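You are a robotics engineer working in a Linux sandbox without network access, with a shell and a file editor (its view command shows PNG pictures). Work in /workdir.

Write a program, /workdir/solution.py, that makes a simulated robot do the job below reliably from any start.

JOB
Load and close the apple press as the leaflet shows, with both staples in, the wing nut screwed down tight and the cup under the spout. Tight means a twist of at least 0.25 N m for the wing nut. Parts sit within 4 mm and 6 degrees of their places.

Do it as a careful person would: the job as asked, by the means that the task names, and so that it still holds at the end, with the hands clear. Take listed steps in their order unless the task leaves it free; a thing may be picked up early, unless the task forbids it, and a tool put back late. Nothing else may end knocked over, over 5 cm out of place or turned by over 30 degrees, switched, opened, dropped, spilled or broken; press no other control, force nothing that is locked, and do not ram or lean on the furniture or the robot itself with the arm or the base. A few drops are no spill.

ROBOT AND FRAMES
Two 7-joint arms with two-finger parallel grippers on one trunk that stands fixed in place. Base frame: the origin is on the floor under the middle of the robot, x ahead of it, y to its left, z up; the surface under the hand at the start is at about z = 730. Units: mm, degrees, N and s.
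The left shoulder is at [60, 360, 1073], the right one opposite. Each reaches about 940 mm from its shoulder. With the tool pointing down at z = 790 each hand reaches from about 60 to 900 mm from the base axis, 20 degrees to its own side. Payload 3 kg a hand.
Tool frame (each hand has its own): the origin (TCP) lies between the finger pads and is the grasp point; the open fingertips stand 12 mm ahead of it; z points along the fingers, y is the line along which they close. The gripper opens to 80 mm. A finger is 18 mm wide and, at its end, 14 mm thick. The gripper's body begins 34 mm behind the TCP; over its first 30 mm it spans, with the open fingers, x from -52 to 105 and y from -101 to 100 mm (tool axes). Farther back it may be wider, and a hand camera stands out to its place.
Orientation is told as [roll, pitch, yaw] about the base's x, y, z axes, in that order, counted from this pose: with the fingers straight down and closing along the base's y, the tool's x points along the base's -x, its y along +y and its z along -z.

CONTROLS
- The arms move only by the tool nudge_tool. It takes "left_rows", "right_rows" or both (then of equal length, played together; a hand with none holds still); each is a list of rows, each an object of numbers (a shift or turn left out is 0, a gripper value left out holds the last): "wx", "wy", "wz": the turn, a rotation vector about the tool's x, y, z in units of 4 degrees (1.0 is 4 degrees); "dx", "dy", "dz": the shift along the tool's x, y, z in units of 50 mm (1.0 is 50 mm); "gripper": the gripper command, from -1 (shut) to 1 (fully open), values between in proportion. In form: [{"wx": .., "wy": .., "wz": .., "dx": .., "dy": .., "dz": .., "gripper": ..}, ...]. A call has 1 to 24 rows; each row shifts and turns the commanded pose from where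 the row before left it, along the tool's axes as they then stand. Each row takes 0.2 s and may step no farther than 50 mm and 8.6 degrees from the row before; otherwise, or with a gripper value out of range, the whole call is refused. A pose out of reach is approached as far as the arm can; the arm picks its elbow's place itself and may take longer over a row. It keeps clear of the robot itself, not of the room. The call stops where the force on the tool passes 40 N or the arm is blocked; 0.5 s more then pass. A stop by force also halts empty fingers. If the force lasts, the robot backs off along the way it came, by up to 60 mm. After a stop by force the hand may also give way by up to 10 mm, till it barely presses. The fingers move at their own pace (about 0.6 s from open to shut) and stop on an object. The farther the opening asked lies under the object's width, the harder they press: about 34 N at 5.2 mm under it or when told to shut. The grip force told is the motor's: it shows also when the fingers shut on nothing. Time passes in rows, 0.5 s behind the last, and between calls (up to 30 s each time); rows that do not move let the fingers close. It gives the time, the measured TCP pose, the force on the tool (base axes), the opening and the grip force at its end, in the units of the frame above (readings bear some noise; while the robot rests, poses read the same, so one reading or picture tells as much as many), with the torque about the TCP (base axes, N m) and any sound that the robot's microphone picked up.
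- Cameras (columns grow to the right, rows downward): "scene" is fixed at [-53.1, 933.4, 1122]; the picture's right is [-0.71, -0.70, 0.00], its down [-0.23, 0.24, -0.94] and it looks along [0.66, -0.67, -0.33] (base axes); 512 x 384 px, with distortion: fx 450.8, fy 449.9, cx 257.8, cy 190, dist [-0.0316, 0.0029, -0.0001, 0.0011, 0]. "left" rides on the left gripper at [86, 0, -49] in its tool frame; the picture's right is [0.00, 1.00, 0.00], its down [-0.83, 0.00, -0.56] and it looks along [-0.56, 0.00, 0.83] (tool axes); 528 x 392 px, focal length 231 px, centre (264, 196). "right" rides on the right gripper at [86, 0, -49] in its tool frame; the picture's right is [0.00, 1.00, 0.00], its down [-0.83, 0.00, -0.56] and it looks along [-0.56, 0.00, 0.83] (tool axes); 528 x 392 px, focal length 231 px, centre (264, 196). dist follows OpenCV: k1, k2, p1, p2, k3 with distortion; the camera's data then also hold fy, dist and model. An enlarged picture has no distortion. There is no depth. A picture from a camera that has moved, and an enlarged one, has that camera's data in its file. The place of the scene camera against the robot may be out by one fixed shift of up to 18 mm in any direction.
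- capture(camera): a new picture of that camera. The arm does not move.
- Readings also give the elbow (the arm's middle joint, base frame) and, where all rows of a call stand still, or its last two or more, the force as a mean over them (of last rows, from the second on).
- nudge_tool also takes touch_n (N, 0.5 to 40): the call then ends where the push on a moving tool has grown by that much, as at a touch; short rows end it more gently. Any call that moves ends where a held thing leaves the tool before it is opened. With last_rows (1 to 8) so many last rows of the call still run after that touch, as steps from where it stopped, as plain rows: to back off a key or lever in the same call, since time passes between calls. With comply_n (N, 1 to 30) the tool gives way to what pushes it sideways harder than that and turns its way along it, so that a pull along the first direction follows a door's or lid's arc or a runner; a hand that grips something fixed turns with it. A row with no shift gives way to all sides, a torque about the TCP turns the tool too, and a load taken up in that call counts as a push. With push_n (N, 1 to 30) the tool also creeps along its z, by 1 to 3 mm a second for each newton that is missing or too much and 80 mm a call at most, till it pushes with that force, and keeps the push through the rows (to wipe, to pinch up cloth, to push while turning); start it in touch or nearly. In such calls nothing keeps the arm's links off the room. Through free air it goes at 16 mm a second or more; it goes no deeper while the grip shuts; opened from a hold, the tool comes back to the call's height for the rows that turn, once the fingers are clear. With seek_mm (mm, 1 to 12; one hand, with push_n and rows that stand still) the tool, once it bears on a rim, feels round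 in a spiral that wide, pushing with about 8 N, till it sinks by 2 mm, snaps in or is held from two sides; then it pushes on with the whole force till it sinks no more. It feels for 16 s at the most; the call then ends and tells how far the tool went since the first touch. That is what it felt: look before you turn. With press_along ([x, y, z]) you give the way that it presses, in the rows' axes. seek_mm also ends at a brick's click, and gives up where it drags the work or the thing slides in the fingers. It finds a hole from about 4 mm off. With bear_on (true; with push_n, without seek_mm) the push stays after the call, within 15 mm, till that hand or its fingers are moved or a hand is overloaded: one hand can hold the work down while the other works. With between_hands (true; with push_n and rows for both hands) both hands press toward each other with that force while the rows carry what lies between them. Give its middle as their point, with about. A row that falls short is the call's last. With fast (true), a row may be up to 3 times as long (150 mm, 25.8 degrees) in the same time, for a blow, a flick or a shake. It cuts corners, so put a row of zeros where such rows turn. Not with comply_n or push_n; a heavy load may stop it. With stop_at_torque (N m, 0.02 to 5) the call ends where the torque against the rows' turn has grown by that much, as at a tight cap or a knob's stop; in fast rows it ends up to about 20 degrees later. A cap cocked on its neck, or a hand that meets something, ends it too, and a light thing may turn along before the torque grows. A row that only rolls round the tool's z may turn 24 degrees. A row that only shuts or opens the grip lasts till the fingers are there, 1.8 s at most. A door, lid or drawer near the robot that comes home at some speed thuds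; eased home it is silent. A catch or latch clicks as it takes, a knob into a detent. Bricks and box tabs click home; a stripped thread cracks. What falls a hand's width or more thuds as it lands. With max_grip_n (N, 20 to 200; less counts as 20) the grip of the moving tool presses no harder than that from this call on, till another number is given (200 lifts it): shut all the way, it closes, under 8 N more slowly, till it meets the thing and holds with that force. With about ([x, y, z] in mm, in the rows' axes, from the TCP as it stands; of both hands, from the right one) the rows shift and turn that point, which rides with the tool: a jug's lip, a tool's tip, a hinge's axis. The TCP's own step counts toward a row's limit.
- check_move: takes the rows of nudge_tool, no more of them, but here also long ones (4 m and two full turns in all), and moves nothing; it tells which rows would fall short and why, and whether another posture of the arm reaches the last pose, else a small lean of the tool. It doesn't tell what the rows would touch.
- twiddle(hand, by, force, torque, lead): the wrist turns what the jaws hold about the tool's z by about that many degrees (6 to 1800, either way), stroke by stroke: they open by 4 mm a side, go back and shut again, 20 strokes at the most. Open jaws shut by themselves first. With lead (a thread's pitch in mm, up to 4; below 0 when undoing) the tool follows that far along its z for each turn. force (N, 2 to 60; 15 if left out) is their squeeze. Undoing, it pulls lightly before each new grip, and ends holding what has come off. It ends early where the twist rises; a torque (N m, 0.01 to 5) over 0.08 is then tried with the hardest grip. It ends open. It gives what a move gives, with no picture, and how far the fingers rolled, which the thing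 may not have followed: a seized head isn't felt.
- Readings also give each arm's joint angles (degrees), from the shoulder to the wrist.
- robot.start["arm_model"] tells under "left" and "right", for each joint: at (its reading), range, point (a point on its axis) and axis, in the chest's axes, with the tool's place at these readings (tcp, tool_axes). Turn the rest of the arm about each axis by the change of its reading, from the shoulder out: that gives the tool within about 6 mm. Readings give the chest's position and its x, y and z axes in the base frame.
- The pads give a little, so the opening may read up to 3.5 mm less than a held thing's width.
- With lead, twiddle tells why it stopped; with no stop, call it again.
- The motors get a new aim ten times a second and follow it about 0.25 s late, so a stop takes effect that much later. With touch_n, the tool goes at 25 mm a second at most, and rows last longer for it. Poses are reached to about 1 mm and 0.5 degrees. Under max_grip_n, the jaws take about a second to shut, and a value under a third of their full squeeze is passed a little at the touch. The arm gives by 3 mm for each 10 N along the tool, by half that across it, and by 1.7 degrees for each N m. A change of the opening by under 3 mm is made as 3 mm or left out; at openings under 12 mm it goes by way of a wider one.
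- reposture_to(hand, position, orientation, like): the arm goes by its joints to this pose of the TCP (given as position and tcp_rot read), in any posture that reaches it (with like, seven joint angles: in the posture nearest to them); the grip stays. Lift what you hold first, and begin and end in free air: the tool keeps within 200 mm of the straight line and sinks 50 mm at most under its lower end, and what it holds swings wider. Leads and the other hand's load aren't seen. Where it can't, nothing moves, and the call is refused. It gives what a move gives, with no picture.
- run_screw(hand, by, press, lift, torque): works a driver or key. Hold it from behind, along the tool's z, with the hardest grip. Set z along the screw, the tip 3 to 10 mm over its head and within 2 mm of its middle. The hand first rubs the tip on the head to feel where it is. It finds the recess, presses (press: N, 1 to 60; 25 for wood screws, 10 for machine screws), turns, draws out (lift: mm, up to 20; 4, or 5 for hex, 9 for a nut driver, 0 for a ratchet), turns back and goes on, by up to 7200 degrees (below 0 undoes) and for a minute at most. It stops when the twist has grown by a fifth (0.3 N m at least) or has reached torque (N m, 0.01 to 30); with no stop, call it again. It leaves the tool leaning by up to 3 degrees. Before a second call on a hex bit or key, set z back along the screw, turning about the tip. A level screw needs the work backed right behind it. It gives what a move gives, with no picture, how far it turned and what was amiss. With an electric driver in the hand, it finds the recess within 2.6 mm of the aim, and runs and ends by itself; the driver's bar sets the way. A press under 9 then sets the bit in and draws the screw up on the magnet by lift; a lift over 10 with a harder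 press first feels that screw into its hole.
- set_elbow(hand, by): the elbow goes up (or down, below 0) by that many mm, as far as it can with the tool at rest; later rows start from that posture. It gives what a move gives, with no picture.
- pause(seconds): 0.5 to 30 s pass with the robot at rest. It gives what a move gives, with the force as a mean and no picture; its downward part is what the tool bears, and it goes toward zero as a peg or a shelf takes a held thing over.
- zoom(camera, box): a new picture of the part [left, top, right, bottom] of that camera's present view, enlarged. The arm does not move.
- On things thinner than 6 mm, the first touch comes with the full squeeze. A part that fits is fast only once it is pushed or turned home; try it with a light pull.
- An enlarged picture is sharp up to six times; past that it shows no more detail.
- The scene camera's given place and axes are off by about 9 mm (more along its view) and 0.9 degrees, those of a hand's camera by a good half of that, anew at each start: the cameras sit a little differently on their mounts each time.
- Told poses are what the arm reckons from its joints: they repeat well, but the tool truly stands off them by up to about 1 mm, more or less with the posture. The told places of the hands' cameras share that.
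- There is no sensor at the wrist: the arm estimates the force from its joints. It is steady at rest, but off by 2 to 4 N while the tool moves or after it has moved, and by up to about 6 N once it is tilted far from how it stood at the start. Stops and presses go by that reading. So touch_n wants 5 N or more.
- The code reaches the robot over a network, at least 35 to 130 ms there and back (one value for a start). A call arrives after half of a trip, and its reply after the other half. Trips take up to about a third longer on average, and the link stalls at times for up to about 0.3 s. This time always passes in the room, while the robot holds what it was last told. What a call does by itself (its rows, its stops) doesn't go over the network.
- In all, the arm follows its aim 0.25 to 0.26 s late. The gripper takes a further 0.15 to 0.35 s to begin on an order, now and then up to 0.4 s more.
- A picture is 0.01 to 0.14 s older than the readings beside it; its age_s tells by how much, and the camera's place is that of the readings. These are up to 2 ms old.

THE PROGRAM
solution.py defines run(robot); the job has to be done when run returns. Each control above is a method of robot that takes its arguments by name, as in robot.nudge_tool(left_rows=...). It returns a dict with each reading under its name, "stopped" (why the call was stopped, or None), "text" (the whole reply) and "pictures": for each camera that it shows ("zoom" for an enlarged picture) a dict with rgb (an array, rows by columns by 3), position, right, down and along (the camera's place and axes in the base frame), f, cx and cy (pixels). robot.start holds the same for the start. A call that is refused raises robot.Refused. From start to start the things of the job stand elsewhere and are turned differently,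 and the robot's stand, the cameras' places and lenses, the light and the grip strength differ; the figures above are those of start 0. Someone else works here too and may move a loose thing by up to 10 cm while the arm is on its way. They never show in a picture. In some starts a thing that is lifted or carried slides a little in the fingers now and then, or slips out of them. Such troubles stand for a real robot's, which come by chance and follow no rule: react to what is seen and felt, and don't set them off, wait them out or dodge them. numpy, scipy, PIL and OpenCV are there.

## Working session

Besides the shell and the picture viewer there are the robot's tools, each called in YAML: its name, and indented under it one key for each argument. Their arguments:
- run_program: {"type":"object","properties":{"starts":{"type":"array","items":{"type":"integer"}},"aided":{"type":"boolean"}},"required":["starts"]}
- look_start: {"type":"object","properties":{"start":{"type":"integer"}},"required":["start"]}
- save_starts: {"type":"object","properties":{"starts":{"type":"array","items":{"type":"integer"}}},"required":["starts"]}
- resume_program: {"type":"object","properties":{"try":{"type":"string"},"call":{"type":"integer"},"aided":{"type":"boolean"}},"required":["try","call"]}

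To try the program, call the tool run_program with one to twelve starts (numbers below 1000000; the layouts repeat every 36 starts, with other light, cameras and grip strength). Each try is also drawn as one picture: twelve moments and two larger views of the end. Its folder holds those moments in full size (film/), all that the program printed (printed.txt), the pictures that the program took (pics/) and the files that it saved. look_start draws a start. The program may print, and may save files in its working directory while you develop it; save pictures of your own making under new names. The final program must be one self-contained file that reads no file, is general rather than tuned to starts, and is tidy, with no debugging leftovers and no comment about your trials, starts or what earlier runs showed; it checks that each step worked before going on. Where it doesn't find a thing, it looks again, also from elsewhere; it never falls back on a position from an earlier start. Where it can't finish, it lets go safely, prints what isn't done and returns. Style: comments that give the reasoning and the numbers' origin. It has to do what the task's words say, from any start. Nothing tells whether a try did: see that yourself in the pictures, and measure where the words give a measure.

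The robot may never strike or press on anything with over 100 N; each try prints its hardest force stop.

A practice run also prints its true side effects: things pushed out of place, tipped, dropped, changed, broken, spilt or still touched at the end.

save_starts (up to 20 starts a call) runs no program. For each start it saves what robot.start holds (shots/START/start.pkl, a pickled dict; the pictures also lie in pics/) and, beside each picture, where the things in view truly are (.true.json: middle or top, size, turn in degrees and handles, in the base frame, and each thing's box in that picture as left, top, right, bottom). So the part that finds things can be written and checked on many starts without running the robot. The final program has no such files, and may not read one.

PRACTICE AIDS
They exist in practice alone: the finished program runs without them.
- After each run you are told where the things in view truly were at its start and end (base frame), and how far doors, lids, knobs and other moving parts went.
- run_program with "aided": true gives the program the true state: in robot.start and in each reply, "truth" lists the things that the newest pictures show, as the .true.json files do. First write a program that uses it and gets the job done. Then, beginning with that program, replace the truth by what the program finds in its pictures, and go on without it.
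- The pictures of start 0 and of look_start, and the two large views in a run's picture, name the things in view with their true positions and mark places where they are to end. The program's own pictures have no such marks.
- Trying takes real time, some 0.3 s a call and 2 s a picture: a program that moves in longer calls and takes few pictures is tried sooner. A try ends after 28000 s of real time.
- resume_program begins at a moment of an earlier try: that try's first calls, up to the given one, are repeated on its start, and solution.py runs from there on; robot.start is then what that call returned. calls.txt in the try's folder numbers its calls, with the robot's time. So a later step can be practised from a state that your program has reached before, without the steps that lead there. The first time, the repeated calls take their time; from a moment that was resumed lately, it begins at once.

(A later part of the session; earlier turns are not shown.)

```bash
cd /workdir && cat dev/src/30_planning.py
```

```text
# ---------------------------------------------------------------- reach and room

WRIST = 207.0  # behind the TCP, from the arm's model
# Balls of 62 mm radius cover wrist and forearm with some 10 mm to spare:
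# so far towards the elbow, and so far to the side of its shell.
BULK, BALLS = 62.0, np.array([(0, 0), (0, 70), (75, 70), (150, 40), (220, 0), (300, 0)])
IMPOSSIBLE = 50.0  # the cost of a frame that the arm cannot reach


class Arm:
    """The arm's kinematics from robot.start["arm_model"], for many postures at a time."""

    def __init__(self, start, hand):
        model = start["arm_model"][hand]
        chest = frame(start["chest position"], np.array(start["chest axes"]).T)
        self.at = np.array(model["at"], float)
        self.low, self.high = np.array(model["range"], float).T
        self.low[3] = 36  # the elbow's bend at which the arm is fully stretched
        self.points = apply(chest, model["point"])
        self.axes = np.array(model["axis"]) @ chest[:3, :3].T
        self.axes /= norm(self.axes, axis=1)[:, None]
        self.tool = chest @ frame(model["tcp"], Rotation.from_matrix(np.array(model["tool_axes"]).T).as_matrix())
        self.shoulder = self.points[0]
        self.balls = BALLS * [-1, 1] * np.sign(self.axes[4] @ (self.points[5] - self.points[3]))  # the arms are mirrored
        self.columns = np.array([apply(chest, start["arm_model"][side]["point"][0])[:2] for side in HANDS])
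        self.easy = np.array([0, 10, 0, 110, 0, 70, (self.low[6] + self.high[6]) / 2])

    def forward(self, joints):
        """The tool's frame, and a point and the direction of each joint's axis."""
        turn, shift = np.tile(np.eye(3), (len(joints), 1, 1)), np.zeros((len(joints), 3))
        points, axes = [], []
        for point, axis, angle in zip(self.points, self.axes, np.radians(joints - self.at).T):
            points.append(turn @ point + shift)
            axes.append(turn @ axis)
            cross = np.cross(np.eye(3), axis)
            turn = turn @ (np.eye(3) + np.sin(angle)[:, None, None] * cross
                           + (1 - np.cos(angle))[:, None, None] * (cross @ cross))
            shift = points[-1] - turn @ point
        tool = np.tile(np.eye(4), (len(joints), 1, 1))
        tool[:, :3, :3], tool[:, :3, 3] = turn @ self.tool[:3, :3], turn @ self.tool[:3, 3] + shift
        return tool, np.stack(points, 1), np.stack(axes, 1)

    def clear(self, tools):
        """Whether hand and wrist keep off the columns, 180 mm thick, that the two arms stand on."""
        probes = np.array([[0, 100, -70], [0, -100, -70], [110, 0, -50], [0, 0, -WRIST], [0, 0, -WRIST - 70]])
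        points = np.einsum("nij,kj->nki", tools[:, :2, :3], probes) + tools[:, None, :2, 3]
        return (norm(points[:, :, None] - self.columns, axis=3).min(2) > [135, 135, 135, 195, 185]).all(1)

    def approach(self, joints, goals, rounds, relax=0.0):
        """Damped least squares towards the goals; relax eases the posture meanwhile.

        Gives the joints and what is left of the way in mm (a degree counts as 5 mm).
        """
        for left in range(rounds, -1, -1):
            tool, points, axes = self.forward(joints)
            turn = Rotation.from_matrix(goals[:, :3, :3] @ tool[:, :3, :3].transpose(0, 2, 1)).as_rotvec()
            error = np.hstack([(goals[:, :3, 3] - tool[:, :3, 3]) / 300, turn])
            if left == 0:
                return joints, np.where(self.clear(goals), 300 * norm(error, axis=1), np.inf)
            jacobian = np.concatenate([np.cross(axes, tool[:, None, :3, 3] - points) / 300, axes], 2)
            stuck = np.minimum(joints - self.low, self.high - joints) < 0.5
            pull = np.zeros_like(joints)
            if left > 3:
                near = np.clip(25 - (joints - self.low), 0, 25) - np.clip(25 - (self.high - joints), 0, 25)
                pull = relax * np.radians((self.easy - joints) * [0.1, 0.3, 1, 0, 0.15, 0.1, 0] + near)
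            weighted = jacobian * np.where(stuck, 0.1, 1)[..., None]
            wanted = error - np.einsum("nji,nj->ni", jacobian, pull)
            gram = jacobian.transpose(0, 2, 1) @ weighted + 3e-4 * np.eye(6)
            step = np.degrees(pull + (weighted @ np.linalg.solve(gram, wanted[..., None]))[..., 0])
            step *= np.minimum(1, 20 / (np.abs(step).max(1, keepdims=True) + 1e-9))
            joints = np.clip(joints + step, self.low, self.high)

    def strain(self, joints, miss, relief):
        """0 for an easy posture, more near the joints' ends or with the forearm near a thing, else infinite."""
        room = np.minimum(joints - self.low, self.high - joints)
        tight = (np.clip(1 - room / [25, 25, 25, 22, 25, 25, 25], 0, 1) ** 2).max(1)
        elbow_out = np.abs(np.sin(np.radians(joints[:, 1])) * np.sin(np.radians(joints[:, 2])))
        _, points, axes = self.forward(joints)
        gap = relief.distance(points[:, 5, None] + self.balls @ axes[:, 4:6]).min(1) - BULK
        near = 3 * np.clip(1 - gap / 45, 0, 1) ** 2 + np.clip(10 - gap, 0, 14)
        cost = 3 * tight + 1.5 * elbow_out + (joints[:, 4] / 120) ** 2 + near
        return np.where((miss < 1.5) & (room.min(1) > 1.5) & (gap > -4), cost, np.inf)

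    def solve(self, goals, relief):
        """An elbow-up posture for each goal, and its strain."""
        goals = np.asarray(goals)
        wrist = goals[:, :3, 3] - WRIST * goals[:, :3, 2] - self.shoulder
        bearing = np.degrees(np.arctan2(wrist[:, 1], wrist[:, 0]))
        heading = np.degrees(np.arctan2(-goals[:, 0, 1], goals[:, 1, 1]))
        seed = np.tile(self.easy, (len(goals), 1))
        seed[:, 0] = bearing * np.sign(self.axes[0, 2])
        seed[:, 6] += wrap((heading - bearing) * np.sign(self.axes[6, 2]) - self.easy[6])
        joints, miss = self.approach(np.clip(seed, self.low + 5, self.high - 5), goals, 30, relax=0.3)
        return joints, self.strain(joints, miss, relief)

    def follow(self, joints, paths, relief):
        """The last postures and all strains along paths of frames, moving as little as the robot's control does."""
        joints, strains = np.broadcast_to(joints, (len(paths), 7)), []
        for goals in np.asarray(paths).transpose(1, 0, 2, 3):
            joints, miss = self.approach(joints, goals, 3)
            strains.append(self.strain(joints, miss, relief))
        return joints, np.stack(strains, 1)

    def best_way(self, joints, start, path, relief, load):
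        """The easiest way from start to a path that the arm then follows: its cost, its frames, the last posture."""
        ways, costs = zip(*ways_over(relief, start, path[0], load))
        postures, strains = self.follow(joints, [way + path for way in ways], relief)
        beyond = np.isinf(strains)
        strains[beyond] = 0
        costs = costs + IMPOSSIBLE * beyond.sum(1) + strains[:, -len(path):].max(1) + 0.3 * strains.max(1)
        best = costs.argmin()
        return costs[best], ways[best], postures[best]

    def roll_room(self, joints):
        """How far the tool can still roll forwards about its z, till the last joint is 30 degrees from its end."""
        forwards = self.axes[6] @ self.tool[:3, 2] > 0
        return (self.high[6] - joints[6] if forwards else joints[6] - self.low[6]) - 30

    def gate(self, pose):
        """A frame turned like this one, within easy reach and 110 mm above the screw."""
        wrist = (pose[:3, 3] - WRIST * pose[:3, 2] - self.shoulder)[:2]
        pull = wrist * (np.clip(norm(wrist), 330, 520) / norm(wrist) - 1)
        return shifted(at_height(pose, TABLE + SCREW_TOP + 110), *pull)


class Relief:
    """The heights of all things over a grid. Grips come and go vertically, so this is all they need."""

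    CELL = 2.0
    CORNER = np.array([-200.0, -1100.0])
    SHAPE = (750, 1250)

    def __init__(self, things):
        self.heights = np.full(self.SHAPE, TABLE, np.float32)
        self.grown = {}
        for thing in things:
            for solid in thing.kind.shape.solids:
                self.add(solid, thing.pose)
        self.tree = cKDTree(np.vstack([np.zeros((0, 3))] + [apply(thing.pose, thing.kind.points) for thing in things]))

    def add(self, solid, pose):
        cells = (apply(pose, solid.corners)[:, :2] - self.CORNER) / self.CELL
        low = np.clip(np.floor(cells.min(0)).astype(int), 0, self.SHAPE)
        high = np.clip(np.ceil(cells.max(0)).astype(int) + 1, 0, self.SHAPE)
        grid = np.mgrid[low[0]:high[0], low[1]:high[1]].transpose(1, 2, 0) * self.CELL + self.CORNER
        planes = solid.planes @ inv(pose)
        level = -(grid @ planes[:, :2].T + planes[:, 3]) / (planes[:, 2] + 1e-9)
        top, bottom = level[..., planes[:, 2] >= -1e-9].min(-1), level[..., planes[:, 2] < -1e-9].max(-1)
        patch = self.heights[low[0]:high[0], low[1]:high[1]]
        np.maximum(patch, np.where(top >= bottom, top, 0), out=patch, casting="unsafe")

    def distance(self, points):
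        """How far the points are from the table or the nearest thing."""
        return np.minimum(self.tree.query(points, distance_upper_bound=2 * BULK)[0], points[..., 2] - TABLE)

    def under(self, points, margin):
        """The greatest height within margin of each point, sideways."""
        if margin not in self.grown:
            size = 2 * int(round(margin / self.CELL)) + 1
            self.grown[margin] = cv2.dilate(self.heights, cv2.getStructuringElement(cv2.MORPH_ELLIPSE, (size, size)))
        cells = np.clip(np.rint((points[..., :2] - self.CORNER) / self.CELL), 0, np.subtract(self.SHAPE, 1)).astype(int)
        return self.grown[margin][cells[..., 0], cells[..., 1]]

    def clearance(self, poses, points, margin):
        """For each pose, how high its points stay above all that is within margin of them sideways."""
        return np.array([(moved[:, 2] - self.under(moved, margin)).min() for moved in (apply(pose, points) for pose in poses)])

    def crowding(self, tool, opening):
        """0 where the hand has ample room, more where it has little, infinite where it does not fit."""
        if (self.clearance([tool], finger_points(opening), 0)[0] < 0.5
                or self.clearance([tool], HOUSING_POINTS, 2)[0] < 2):
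            return np.inf
        tight = [self.clearance([tool], finger_points(opening), 2)[0] < 0.5,
                 self.clearance([tool], finger_points(opening), 4)[0] < 0.5,
                 self.clearance([tool], HOUSING_POINTS, 6)[0] < 4,
                 self.clearance([tool], HOUSING_POINTS, 12)[0] < 4]
        return float(np.dot(tight, [1.0, 0.5, 1.0, 0.4]))


# ---------------------------------------------------------------- planning a transfer

HOVER = 60.0  # the look before a grip is taken from this far above it
LIFT = 40.0  # a part is lifted straight by this much; that draws a staple out of its holder
RELEASE = 8.0  # the jaws open by this much to let go
OPENINGS = (26.0, 12.0)  # and by this much more than the part's width to take it
DETOUR = 2.5  # the cost of putting a part down on the way, on the scale of strain and crowding
AWKWARD = 6.5  # a detour is weighed once the straight transfer costs more than this
DESPERATE = 16.0  # and dragging once that does too
MEETING_POINTS = ((490, -60, TABLE + 180), (490, -30, TABLE + 280), (490, 0, TABLE + 380))  # both arms reach here
WAIT = 220.0  # the hands wait this far back from where they meet
# A way at best stays above the tallest loose part wherever that may stand. For more cost it
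# goes as high as the screw, for the forearm's sake, or hugs the table, for the reach's.
FLOORS = ((TABLE + BASKET_HEIGHT, 0.0), (TABLE + SCREW_TOP, 0.3), (TABLE, 0.8))


class Goal:
    """A pose for a part and the way in to it: on the table, or at a place, riding with the stand."""

    def __init__(self, pose, place=None, stand=None):
        self.own, self.place, self.stand = pose, place, stand
        self.entry, self.rise, self.fall = (place.entry, place.rise, place.fall) if place else ((0, 0), LIFT, 0.0)

    def at(self, x=0.0, y=0.0, z=0.0):
        return (self.stand.pose if self.place else np.eye(4)) @ shifted(self.own, x, y, z)

    def above(self):
        return self.at(z=self.rise)

    def outside(self):
        return self.at(*self.entry, self.rise)

    def crowding(self, grip, relief):
        """The worst crowding of the hand where it lets go and on its level way in."""
        cost = relief.crowding(self.at(z=self.fall) @ grip.tool, min(grip.span + RELEASE, 80))
        for share in np.linspace(1, 0, int(norm(self.entry) / 8), endpoint=False):
            if np.isfinite(cost):
                cost = max(cost, relief.crowding(self.at(*share * np.array(self.entry), self.rise) @ grip.tool, grip.span))
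        return cost

    def paths(self, start, grip, load, relief):
        """The tool's paths from a grip at start to the release, with their costs."""
        for way, cost in ways_over(relief, shifted(start, z=LIFT), self.outside() @ grip.tool, load):
            yield [*way, self.above() @ grip.tool, self.at() @ grip.tool], cost


class Drag(Goal):
    """A pose to which a part is drawn over the table, by shut fingers that bear on its top."""

    def paths(self, start, grip, load, relief):
        path = [between(start, self.at() @ grip.tool, share) for share in np.linspace(0.1, 1, 10)]
        if all(np.isfinite(relief.crowding(tool, 0)) for tool in path):
            yield path, 0.0


class Meeting(Goal):
    """A pose in the air at which the other hand takes a part over, to carry it onward to a goal or the table."""

    def __init__(self, pose, giving, hand, grip, onward):
        super().__init__(pose)
        self.hand, self.grip, self.onward = hand, grip, onward
        self.back = -WAIT * (pose @ giving.tool)[:3, 2]

    def above(self):
        return self.at(*self.back / 2)

    def outside(self):
        return self.at(*self.back)


@dataclass
class Plan:
    """One transfer: a hand takes a thing with a grip and carries it to a goal."""

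    hand: str
    thing: Thing
    grip: Grip
    opening: float
    goal: Goal
    cost: float
    strain: float = 0.0
    joints: np.ndarray = None  # at the start of the path
    path: list = None  # of the tool, from above the grip to the release


def ways_over(relief, start, end, load):
    """Ways up, across and down again, with their costs.

    They turn either way round and keep the hand and the points of its load 16 mm clear of all things.
    """
    points = np.vstack([HOUSING_POINTS, load])
    short = yaw_of(frame(axes=end[:3, :3] @ start[:3, :3].T))
    for turn in [short] + [short - np.sign(short) * 360] * int(abs(short) > 25):
        rest = frame(end[:3, 3], rot([0, 0, -turn]) @ end[:3, :3])
        line = [between(start, rest, share) for share in np.linspace(0, 1, 49)]
        line = [frame(pose[:3, 3], rot([0, 0, k / 48 * turn]) @ pose[:3, :3]) for k, pose in enumerate(line)]
        gaps = relief.clearance(line, points, 16)
        lowest = np.array([(points @ pose[2, :3]).min() + pose[2, 3] for pose in line])
< truncated lines 279-302 >
...cond, second_width, first, first_width)):
        for back, extra in ((0, 0), (0, OPENINGS[1]), (12, OPENINGS[1]), (30, OPENINGS[1]), (60, OPENINGS[1])):
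            points = apply(inv(still) @ backed(moving, back), np.vstack([near, finger_points(width + extra)]))
            if in_hand(points, still_width, margin).any():
                return True
    return False


@cache
def go_together(giving, taking):
    return not hands_clash(giving.tool, giving.width, taking.tool, taking.width, 5.0)


class Planner:
    """Picks hand, grip and way. A choice is a pair of a hand and a grip."""

    def __init__(self, arms):
        self.arms = arms

    def choose(self, things, parts, goals, table):
        """Plans that bring one of the parts to one of the goals, or a stage towards it."""
        kind, everything = parts[0].kind, Relief(things)
        direct = self.gives(goals, kind.upright.choices, Relief(besides(things, *parts)))
        plans, stages = [], {}
        for part in parts:
            relief = Relief(besides(things, part))
            takes = {(hand, grip): take for (hand, grip), take in self.takes([part.pose], part.rest.choices, everything)[0].items()
                     if not grip.skew or relief.clearance([grip.swung(part.pose)], kind.points, 4)[0] > -1}
            gives = direct if part.rest is kind.upright else self.meetings(part, direct, relief)
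            plans += self.route(self.pair(part, takes, gives), relief)
            stages[part] = takes, gives, relief
        if min((plan.cost for plan in plans), default=np.inf) > AWKWARD:
            plans += [plan for part in parts for plan in self.via_table(part, *stages[part], table)]
        if direct and min((plan.cost for plan in plans), default=np.inf) > DESPERATE:
            plans += [plan for part in parts for plan in self.drags(part, stages[part][2], everything, table)]
        return plans

    def strains(self, choices, tools, relief):
        """For each choice, the worst strain among its tool frames."""
        strains = np.full(len(choices), np.inf)
        for hand, arm in self.arms.items():
            own = [i for i, choice in enumerate(choices) if choice[0] == hand]
            if own:
                _, each = arm.solve(np.concatenate([tools[i] for i in own]), relief)
                strains[own] = each.reshape(len(own), -1).max(1)
        return strains

    def takes(self, poses, choices, relief):
        """For a part at each of the poses, {choice: (opening, cost)} of the choices that fit."""
        options, tools = [], []
        for index, pose in enumerate(poses):
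            fits = {grip: self.opening(pose, grip, relief) for grip in {grip: None for _, grip in choices}}
            for choice in choices:
                if fits[choice[1]]:
                    options.append((index, choice, *fits[choice[1]]))
                    tools.append([shifted(pose @ choice[1].tool, z=z) for z in (0, HOVER)])
        found = [{} for _ in poses]
        for (index, choice, opening, cost), strain in zip(options, self.strains([o[1] for o in options], tools, relief)):
            if np.isfinite(strain):
                found[index][choice] = opening, cost + strain
        return found

    @staticmethod
    def opening(pose, grip, relief):
        """The widest opening with which the grip fits, and its cost; None if it does not fit."""
        for extra in OPENINGS:
            opening = min(80.0, grip.span + extra) if grip.width else 0.0
            cost = relief.crowding(pose @ grip.tool, opening)
            if np.isfinite(cost):
                return opening, grip.cost + cost + (OPENINGS[0] - extra) / 20
        return None

    def gives(self, goals, choices, relief):
        """{choice: [(goal, cost)]} of the choices that can put a part down at one of the goals."""
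        options, tools = [], []
        for goal in goals:
            fits = {grip: goal.crowding(grip, relief) for grip in {grip: None for _, grip in choices}
                    if grip.exact or not goal.place}
            for choice in choices:
                if np.isfinite(fits.get(choice[1], np.inf)):
                    options.append((choice, goal, fits[choice[1]]))
                    tools.append([goal.at() @ choice[1].tool, shifted(goal.outside() @ choice[1].tool, z=20)])
        found = {}
        for (choice, goal, cost), strain in zip(options, self.strains([o[0] for o in options], tools, relief)):
            if np.isfinite(strain):
                found.setdefault(choice, []).append((goal, cost + strain))
        return found

    @staticmethod
    def pair(thing, takes, gives):
        return [Plan(choice[0], thing, choice[1], opening, goal, cost + more)
                for choice, (opening, cost) in takes.items() for goal, more in gives.get(choice, [])]

    def route(self, plans, relief, tries=20):
        """Those of the cheapest plans for one thing whose whole path the arm can follow."""
        routed = []
        for hand, arm in self.arms.items():
            tried = []
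            for plan in sorted((plan for plan in plans if plan.hand == hand), key=lambda plan: plan.cost)[:tries]:
                take = plan.thing.pose @ plan.grip.tool
                load = load_of(plan.thing.kind, inv(plan.grip.tool), plan.grip.span)
                tried += [replace(plan, cost=plan.cost + cost, path=[shifted(take, z=HOVER), take, *path])
                          for path, cost in plan.goal.paths(take, plan.grip, load, relief)]
            if tried:
                starts, _ = arm.solve([plan.path[0] for plan in tried], relief)
                strains = arm.follow(starts, [plan.path for plan in tried], relief)[1].max(1)
                routed += [replace(plan, joints=start, strain=strain, cost=plan.cost + strain)
                           for plan, start, strain in zip(tried, starts, strains) if np.isfinite(strain)]
        return routed

    def via_table(self, thing, takes, gives, relief, table):
        """The first legs of transfers in which the thing is put down on a free spot and taken anew."""
        onward = {choice: min(cost for _, cost in found) for choice, found in gives.items()}
        first = best_choices({choice: cost for choice, (_, cost) in takes.items()})
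        goals, later = table_goals(thing.kind, thing.rest, relief, table), {}
        for goal, retakes in zip(goals, self.takes([goal.at() for goal in goals], best_choices(onward), relief)):
            if thing.rest is STAPLE.upright:
                later[goal] = 4 * DETOUR  # it falls over there, and has to be handed over
            elif retakes:
                later[goal] = DETOUR * (1 + thing.detours) + min(cost + onward[choice] for choice, (_, cost) in retakes.items())
        plans = self.pair(thing, takes, self.gives(list(later), first, relief))
        return self.route([replace(plan, cost=plan.cost + later[plan.goal]) for plan in plans], relief)

    def aside(self, things, thing, table):
        """Plans that put a thing down on a free spot."""
        relief = Relief(besides(things, thing))
        takes = self.takes([thing.pose], thing.rest.choices, Relief(things))[0]
        first = best_choices({choice: cost for choice, (_, cost) in takes.items()})
        gives = self.gives(table_goals(thing.kind, thing.rest, relief, table), first, relief)
        return self.route(self.pair(thing, takes, gives), relief)

    def drags(self, thing, relief, everything, table):
        """Plans that draw a thing over the table to where a grip fits it."""
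        shape, middle = thing.kind.shape, thing.middle()
        corners = apply(thing.pose, shape.corners)
        length = max((thing.pose[:3, :3] * np.ptp(shape.corners, axis=0)).T * [1, 1, 0], key=norm)
        ways = np.array([rot([0, 0, turn]) @ length for turn in range(0, 360, 30)]) / norm(length)
        # The first 15 mm are not checked: the thing may touch what it has come to lie against.
        moves = [(k, shifted(thing.pose, *ways[k] * far)) for k, far in itertools.product(range(12), (30, 60, 100))
                 if relief.clearance([shifted(thing.pose, *ways[k] * step) for step in range(15, far + 10, 10)],
                                     thing.kind.points, 2).min() > -1
                 and cv2.pointPolygonTest(np.float32(table), (middle + ways[k] * far)[:2], True) > shape.radius]
        retakes = self.takes([pose for _, pose in moves], thing.rest.choices, relief)
        foot, plans = corners[corners[:, 2] < corners[:, 2].min() + 8], []
        for spot in middle + np.outer([0, 0.3, -0.3], length):
            top = Relief([thing]).under(spot, 10)
            # The thing tips unless its foot reaches ahead of the push and its weight by the friction (0.45) times the height.
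            ahead = ((foot - (2 * spot + middle) / 3) @ ways.T).max(0)
            grips = [Grip(*spot[:2], top + 1, heading, lean, 0, norm(spot - middle) / 30)
                     for heading, lean in itertools.product(range(0, 360, 30), (0, -20, 20, -40, 40)) if ahead.min() > 0]
            for grip in grips:
                grip.tool, grip.rest = inv(thing.pose) @ grip.tool, thing.rest
            takes = self.takes([thing.pose], list(itertools.product(HANDS, grips)), everything)[0]
            goals = [(Drag(pose), DETOUR * (3 + thing.detours) + min(cost for _, cost in found.values()))
                     for (k, pose), found in zip(moves, retakes) if found and ahead[k] > 0.45 * (top - TABLE)]
            plans += self.pair(thing, takes, dict.fromkeys(takes, goals))
        return self.route(plans, relief, tries=100)

    def free_spot(self, hand, grip, thing, relief, table):
        """A goal on the table for a thing that is held already; a little above it if the hand does not get so low."""
        goals = table_goals(thing.kind, grip.rest, relief, table)
        for height in (0, 10, 20, 30):
            for found in self.gives([Goal(goal.at(z=height)) for goal in goals], [(hand, grip)], relief).values():
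                return min(found, key=lambda pair: pair[1] + np.dot(apart(pair[0].at(), thing.pose), [1 / 300, 1 / 120]))[0]
        raise Trouble(f"there is no room to put the {thing.kind.name} down", thing)

    def meetings(self, part, direct, relief):
        """Like gives, for a part that has tipped over.

        One hand cannot right it so near the table. So it hands the part over in the air, and
        the other takes it with a grip for the upright part: at best one that reaches a goal directly.
        """
        alone = Thing(part.kind, upright(0, 0, TABLE + 200, 0))
        onward, own = {}, Relief([alone])
        for hand, grip in part.kind.upright.choices:
            if grip.exact and ((hand, grip) in direct or part.kind is not STAPLE) and self.opening(alone.pose, grip, own):
                goal, cost = min(direct.get((hand, grip), [(None, DETOUR + 3)]), key=lambda option: option[1])
                onward[hand, grip] = goal, grip.cost + cost
        ranked, options = sorted(onward, key=lambda choice: onward[choice][1]), []
        for hand, grip in (choice for choice in part.rest.choices if choice[1].exact):
            for taker in itertools.islice((other for other in ranked if other[0] != hand and go_together(grip, other[1])), 3):
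                goal, cost = onward[taker]
                options += [((hand, grip), Meeting(pose, grip, *taker, goal), cost + (pose[2, 3] - TABLE) / 250)
                            for pose in meeting_poses(**{hand: grip.tool, taker[0]: taker[1].tool})]
        costs = np.array([cost for _, _, cost in options])
        for choices in ([choice for choice, _, _ in options], [(meeting.hand, meeting.grip) for _, meeting, _ in options]):
            tools = [meeting.at() @ grip.tool for (_, meeting, _), (_, grip) in zip(options, choices)]
            costs += self.strains(choices, [[tool, backed(tool, WAIT)] for tool in tools], relief)
        found = {}
        for index in np.argsort(costs)[:np.isfinite(costs).sum()]:
            choice, meeting, _ = options[index]
            tools = (backed(meeting.at() @ grip.tool, back) for grip in (choice[1], meeting.grip) for back in (0, WAIT / 2))
            if len(found.get(choice, [])) < 2 and relief.clearance(tools, HOUSING_POINTS, 16).min() > 25:
                found.setdefault(choice, []).append((meeting, costs[index]))
        return found

    def viewpoints(self, point, relief, count=4):
        """A hand, and frames from which its camera sees the point from sides that differ."""
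        tools = [frame(point, tool_axes(heading, lean)) @ frame(-CAMERA[:3, 3] - distance * SIGHT)
                 for heading, lean, distance in itertools.product(range(-180, 180, 30), (0, -18, 25), (250, 340))]
        tools = np.array(tools)[relief.clearance(tools, np.vstack([HOUSING_POINTS, finger_points(80)]), 16) > 40]
        sights, tours = tools[:, :3, :3] @ SIGHT, []
        for hand, arm in self.arms.items():
            costs = arm.solve(tools, relief)[1] + norm(tools[:, :3, 3] - point, axis=1) / 100
            chosen, total = [], 0.0
            while len(chosen) < count and np.isfinite(costs).any():
                chosen.append(costs.argmin())
                total += costs.min()
                costs = costs + 8 * np.exp(-(norm(sights - sights[chosen[-1]], axis=1) / 0.45) ** 2)
            tours.append((total if chosen else np.inf, hand, sorted(set(chosen))))
        _, hand, chosen = min(tours)
        return hand, tools[chosen]


def meeting_poses(left, right):
    """Poses for a part at which two hands, given in its frame, come from their own sides."""
    across = Rotation.align_vectors([[0, 1, 0]], [right[:3, 2] - left[:3, 2]])[0].as_matrix()
    for spin, point in itertools.product(range(0, 360, 30), MEETING_POINTS):
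        axes = rot([0, spin, 0]) @ across
        if axes[2] @ left[:3, 2] < 0.1:
            yield frame(point, axes) @ frame(-(left[:3, 3] + right[:3, 3]) / 2)


def best_choices(costs, count=6):
    """The cheapest few choices of each hand."""
    ranked = sorted(costs, key=costs.get)
    return [choice for hand in HANDS for choice in [choice for choice in ranked if choice[0] == hand][:count]]


def table_goals(kind, rest, relief, table, count=20):
    """Goals all ways round on spots within the table's outline, spread out and with the most room."""
    free, radius = np.zeros(Relief.SHAPE, np.uint8), kind.shape.radius
    cv2.fillConvexPoly(free, np.int32((table - Relief.CORNER) / Relief.CELL)[:, ::-1].copy(), 1)
    room = np.minimum(cv2.distanceTransform(free * (relief.heights <= TABLE), cv2.DIST_L2, 5) * Relief.CELL, radius + 90)
    spots = []
    while len(spots) < count and room.max() > radius + 12:
        i, j = np.unravel_index(room.argmax(), room.shape)
        spots.append(np.array([i, j]) * Relief.CELL + Relief.CORNER)
        cv2.circle(room, (int(j), int(i)), int(110 / Relief.CELL), 0, -1)
    return [Goal(rest.at(*spot, TABLE, yaw)) for spot in spots for yaw in range(0, rest.period or 30, 30)]
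```

```bash
cd /workdir && cat dev/src/40_hands.py
```

```text
# ---------------------------------------------------------------- moving the hands

class Link:
    """The robot, with the latest of each reading."""

    def __init__(self, robot):
        self.robot, self.readings = robot, dict(robot.start)

    def call(self, tool, **arguments):
        try:
            reply = getattr(self.robot, tool)(**arguments)
        except self.robot.Refused as refusal:
            raise Trouble(f"{tool} was refused: {refusal}") from None
        self.readings.update(reply)
        return reply


def rows_along(start, way, step, turn):
    """Rows from start through the frames of the way, at most step mm and turn degrees each."""
    rows = []
    for goal in way:
        distance, angle = apart(start, goal)
        count = int(np.ceil(max(distance / step, angle / turn, 1e-6)))
        poses = [between(start, goal, k / count) for k in range(count + 1)]
        for before, after in zip(poses, poses[1:]):
            change = inv(before) @ after
            values = map(float, [*change[:3, 3] / 50, *rotvec(change[:3, :3]) / 4])
            rows.append(dict(zip(("dx", "dy", "dz", "wx", "wy", "wz"), values)))
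        start = goal
    return rows


class Hand:
    TOUCH = 7.0  # clear of the 2 to 4 N by which the force of a moving arm is off

    def __init__(self, link, name):
        self.link, self.name = link, name
        self.arm, self.camera = Arm(link.readings, name), Camera()
        self.thing, self.grip, self.held = None, None, None  # what it holds, how, and that thing's frame in the tool's

    def reading(self, key):
        return np.array(self.link.readings[f"{self.name}_{key}"], float)

    @property
    def pose(self):
        axes = Rotation.from_euler("xyz", self.reading("tcp_rot"), degrees=True).as_matrix() @ DOWN
        return frame(self.reading("position"), axes)

    @property
    def joints(self):
        return self.reading("joint angles")

    @property
    def width(self):
        return float(self.reading("grip_width"))

    def load(self):
        return load_of(self.thing.kind, self.held, self.width) if self.thing else finger_points(80)

    def tool_for(self, pose):
        """The tool's frame that puts the held thing at this pose."""
        return pose @ inv(self.held)

    def look(self):
        picture = self.link.call("capture", camera=self.name)["pictures"][self.name]
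        self.check_hold()
        return View(picture, self.camera, self.pose, self.width)

    def play(self, rows, **options):
        """Plays any number of rows and tells why they stopped, if they did."""
        for first in range(0, len(rows), 24):
            stopped = self.link.call("nudge_tool", **{f"{self.name}_rows": rows[first:first + 24]}, **options)["stopped"]
            self.check_hold("left the tool" in (stopped or ""))
            if stopped:
                return stopped
        return None

    def check_hold(self, slipped=False):
        if self.thing:
            self.thing.pose = self.pose @ self.held
            if slipped or self.width < 2:
                thing, self.thing = self.thing, None
                raise Lost(thing, "slipped out of the fingers")

    def move(self, *way, step=40.0, turn=8.0, **options):
        stopped = self.play(rows_along(self.pose, way, step, turn), **options)
        distance, angle = apart(self.pose, way[-1])
        if stopped or distance > 8 or angle > 3:
            raise Trouble(f"the {self.name} hand ended {distance:.0f} mm short ({stopped or 'out of reach'})")

    def feel(self, goal, step=5.0, touch=TOUCH):
        """Moves gently towards the goal and tells whether something was touched on the way."""
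        return bool(self.play(rows_along(self.pose, [goal], step, 2.0), touch_n=touch))

    def settle(self, goal):
        """The joints stick by up to 1 mm; a few more steps take that out."""
        for _ in range(3):
            distance, angle = apart(self.pose, goal)
            if distance < 0.45 and angle < 0.35:
                return
            self.move(goal, step=10.0, turn=3.0)

    def reaches(self, way):
        reply = self.link.call("check_move", **{f"{self.name}_rows": rows_along(self.pose, way, 1000.0, 90.0)})
        return "every row is in reach" in reply["text"]

    def reposture(self, goal, joints):
        angles = Rotation.from_matrix(goal[:3, :3] @ DOWN).as_euler("xyz", degrees=True)
        self.link.call("reposture_to", hand=self.name, position=goal[:3, 3].tolist(),
                       orientation=angles.tolist(), like=joints.tolist())
        self.check_hold()

    def jaws(self, opening):
        self.play([{"gripper": float(np.clip(opening / 40 - 1, -1, 1))}])

    def roll(self, angle, step, **options):
        count = int(np.ceil(abs(angle) / step))
        return self.play([{"wz": float(angle / count / 4)}] * count, **options)

    def come_to(self, thing, grip):
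        """Feels the last of the way to a grip. Beside a flat part the fingertips may just touch the table."""
        tool = thing.pose @ grip.tool
        if not self.feel(tool):
            self.settle(tool)
        elif apart(self.pose, tool)[0] > 2.5:
            raise Trouble(f"the {self.name} hand touched something on its way to the {thing.kind.name}", thing)

    def grasp(self, thing, grip):
        self.jaws(0)
        slack = 4 if grip.exact else 9
        if not grip.width - slack < self.width < grip.span + slack:
            raise Trouble(f"the jaws shut to {self.width:.0f} mm on the {thing.kind.name}, not to {grip.width:.0f}", thing)
        self.thing, self.grip, self.held = thing, grip, inv(self.pose) @ thing.pose

    def draw(self, goal):
        """Slides what lies under the shut fingers along; the pads have more friction than the table."""
        rows = [{}] * 5 + rows_along(self.pose, [at_height(goal, self.pose[2, 3])], 5.0, 2.0)
        self.play(rows, push_n=8, press_along=(-self.pose[2, :3]).tolist())
        self.move(shifted(self.pose, z=HOVER), step=15.0)

    def lower(self, pose, fall=0.0):
        """Lowers the held part by feel to about this pose and tells whether it got down there."""
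        tool = self.tool_for(pose)
        if not (self.pose[2, 3] > tool[2, 3] + fall + 7 and self.feel(shifted(tool, z=fall + 6), step=4.0)):
            self.feel(shifted(tool, z=-10), step=1.2)
        return self.pose[2, 3] - tool[2, 3] < fall + 2.8

    def let_go(self, by):
        self.thing = None
        self.jaws(self.width + by)
```

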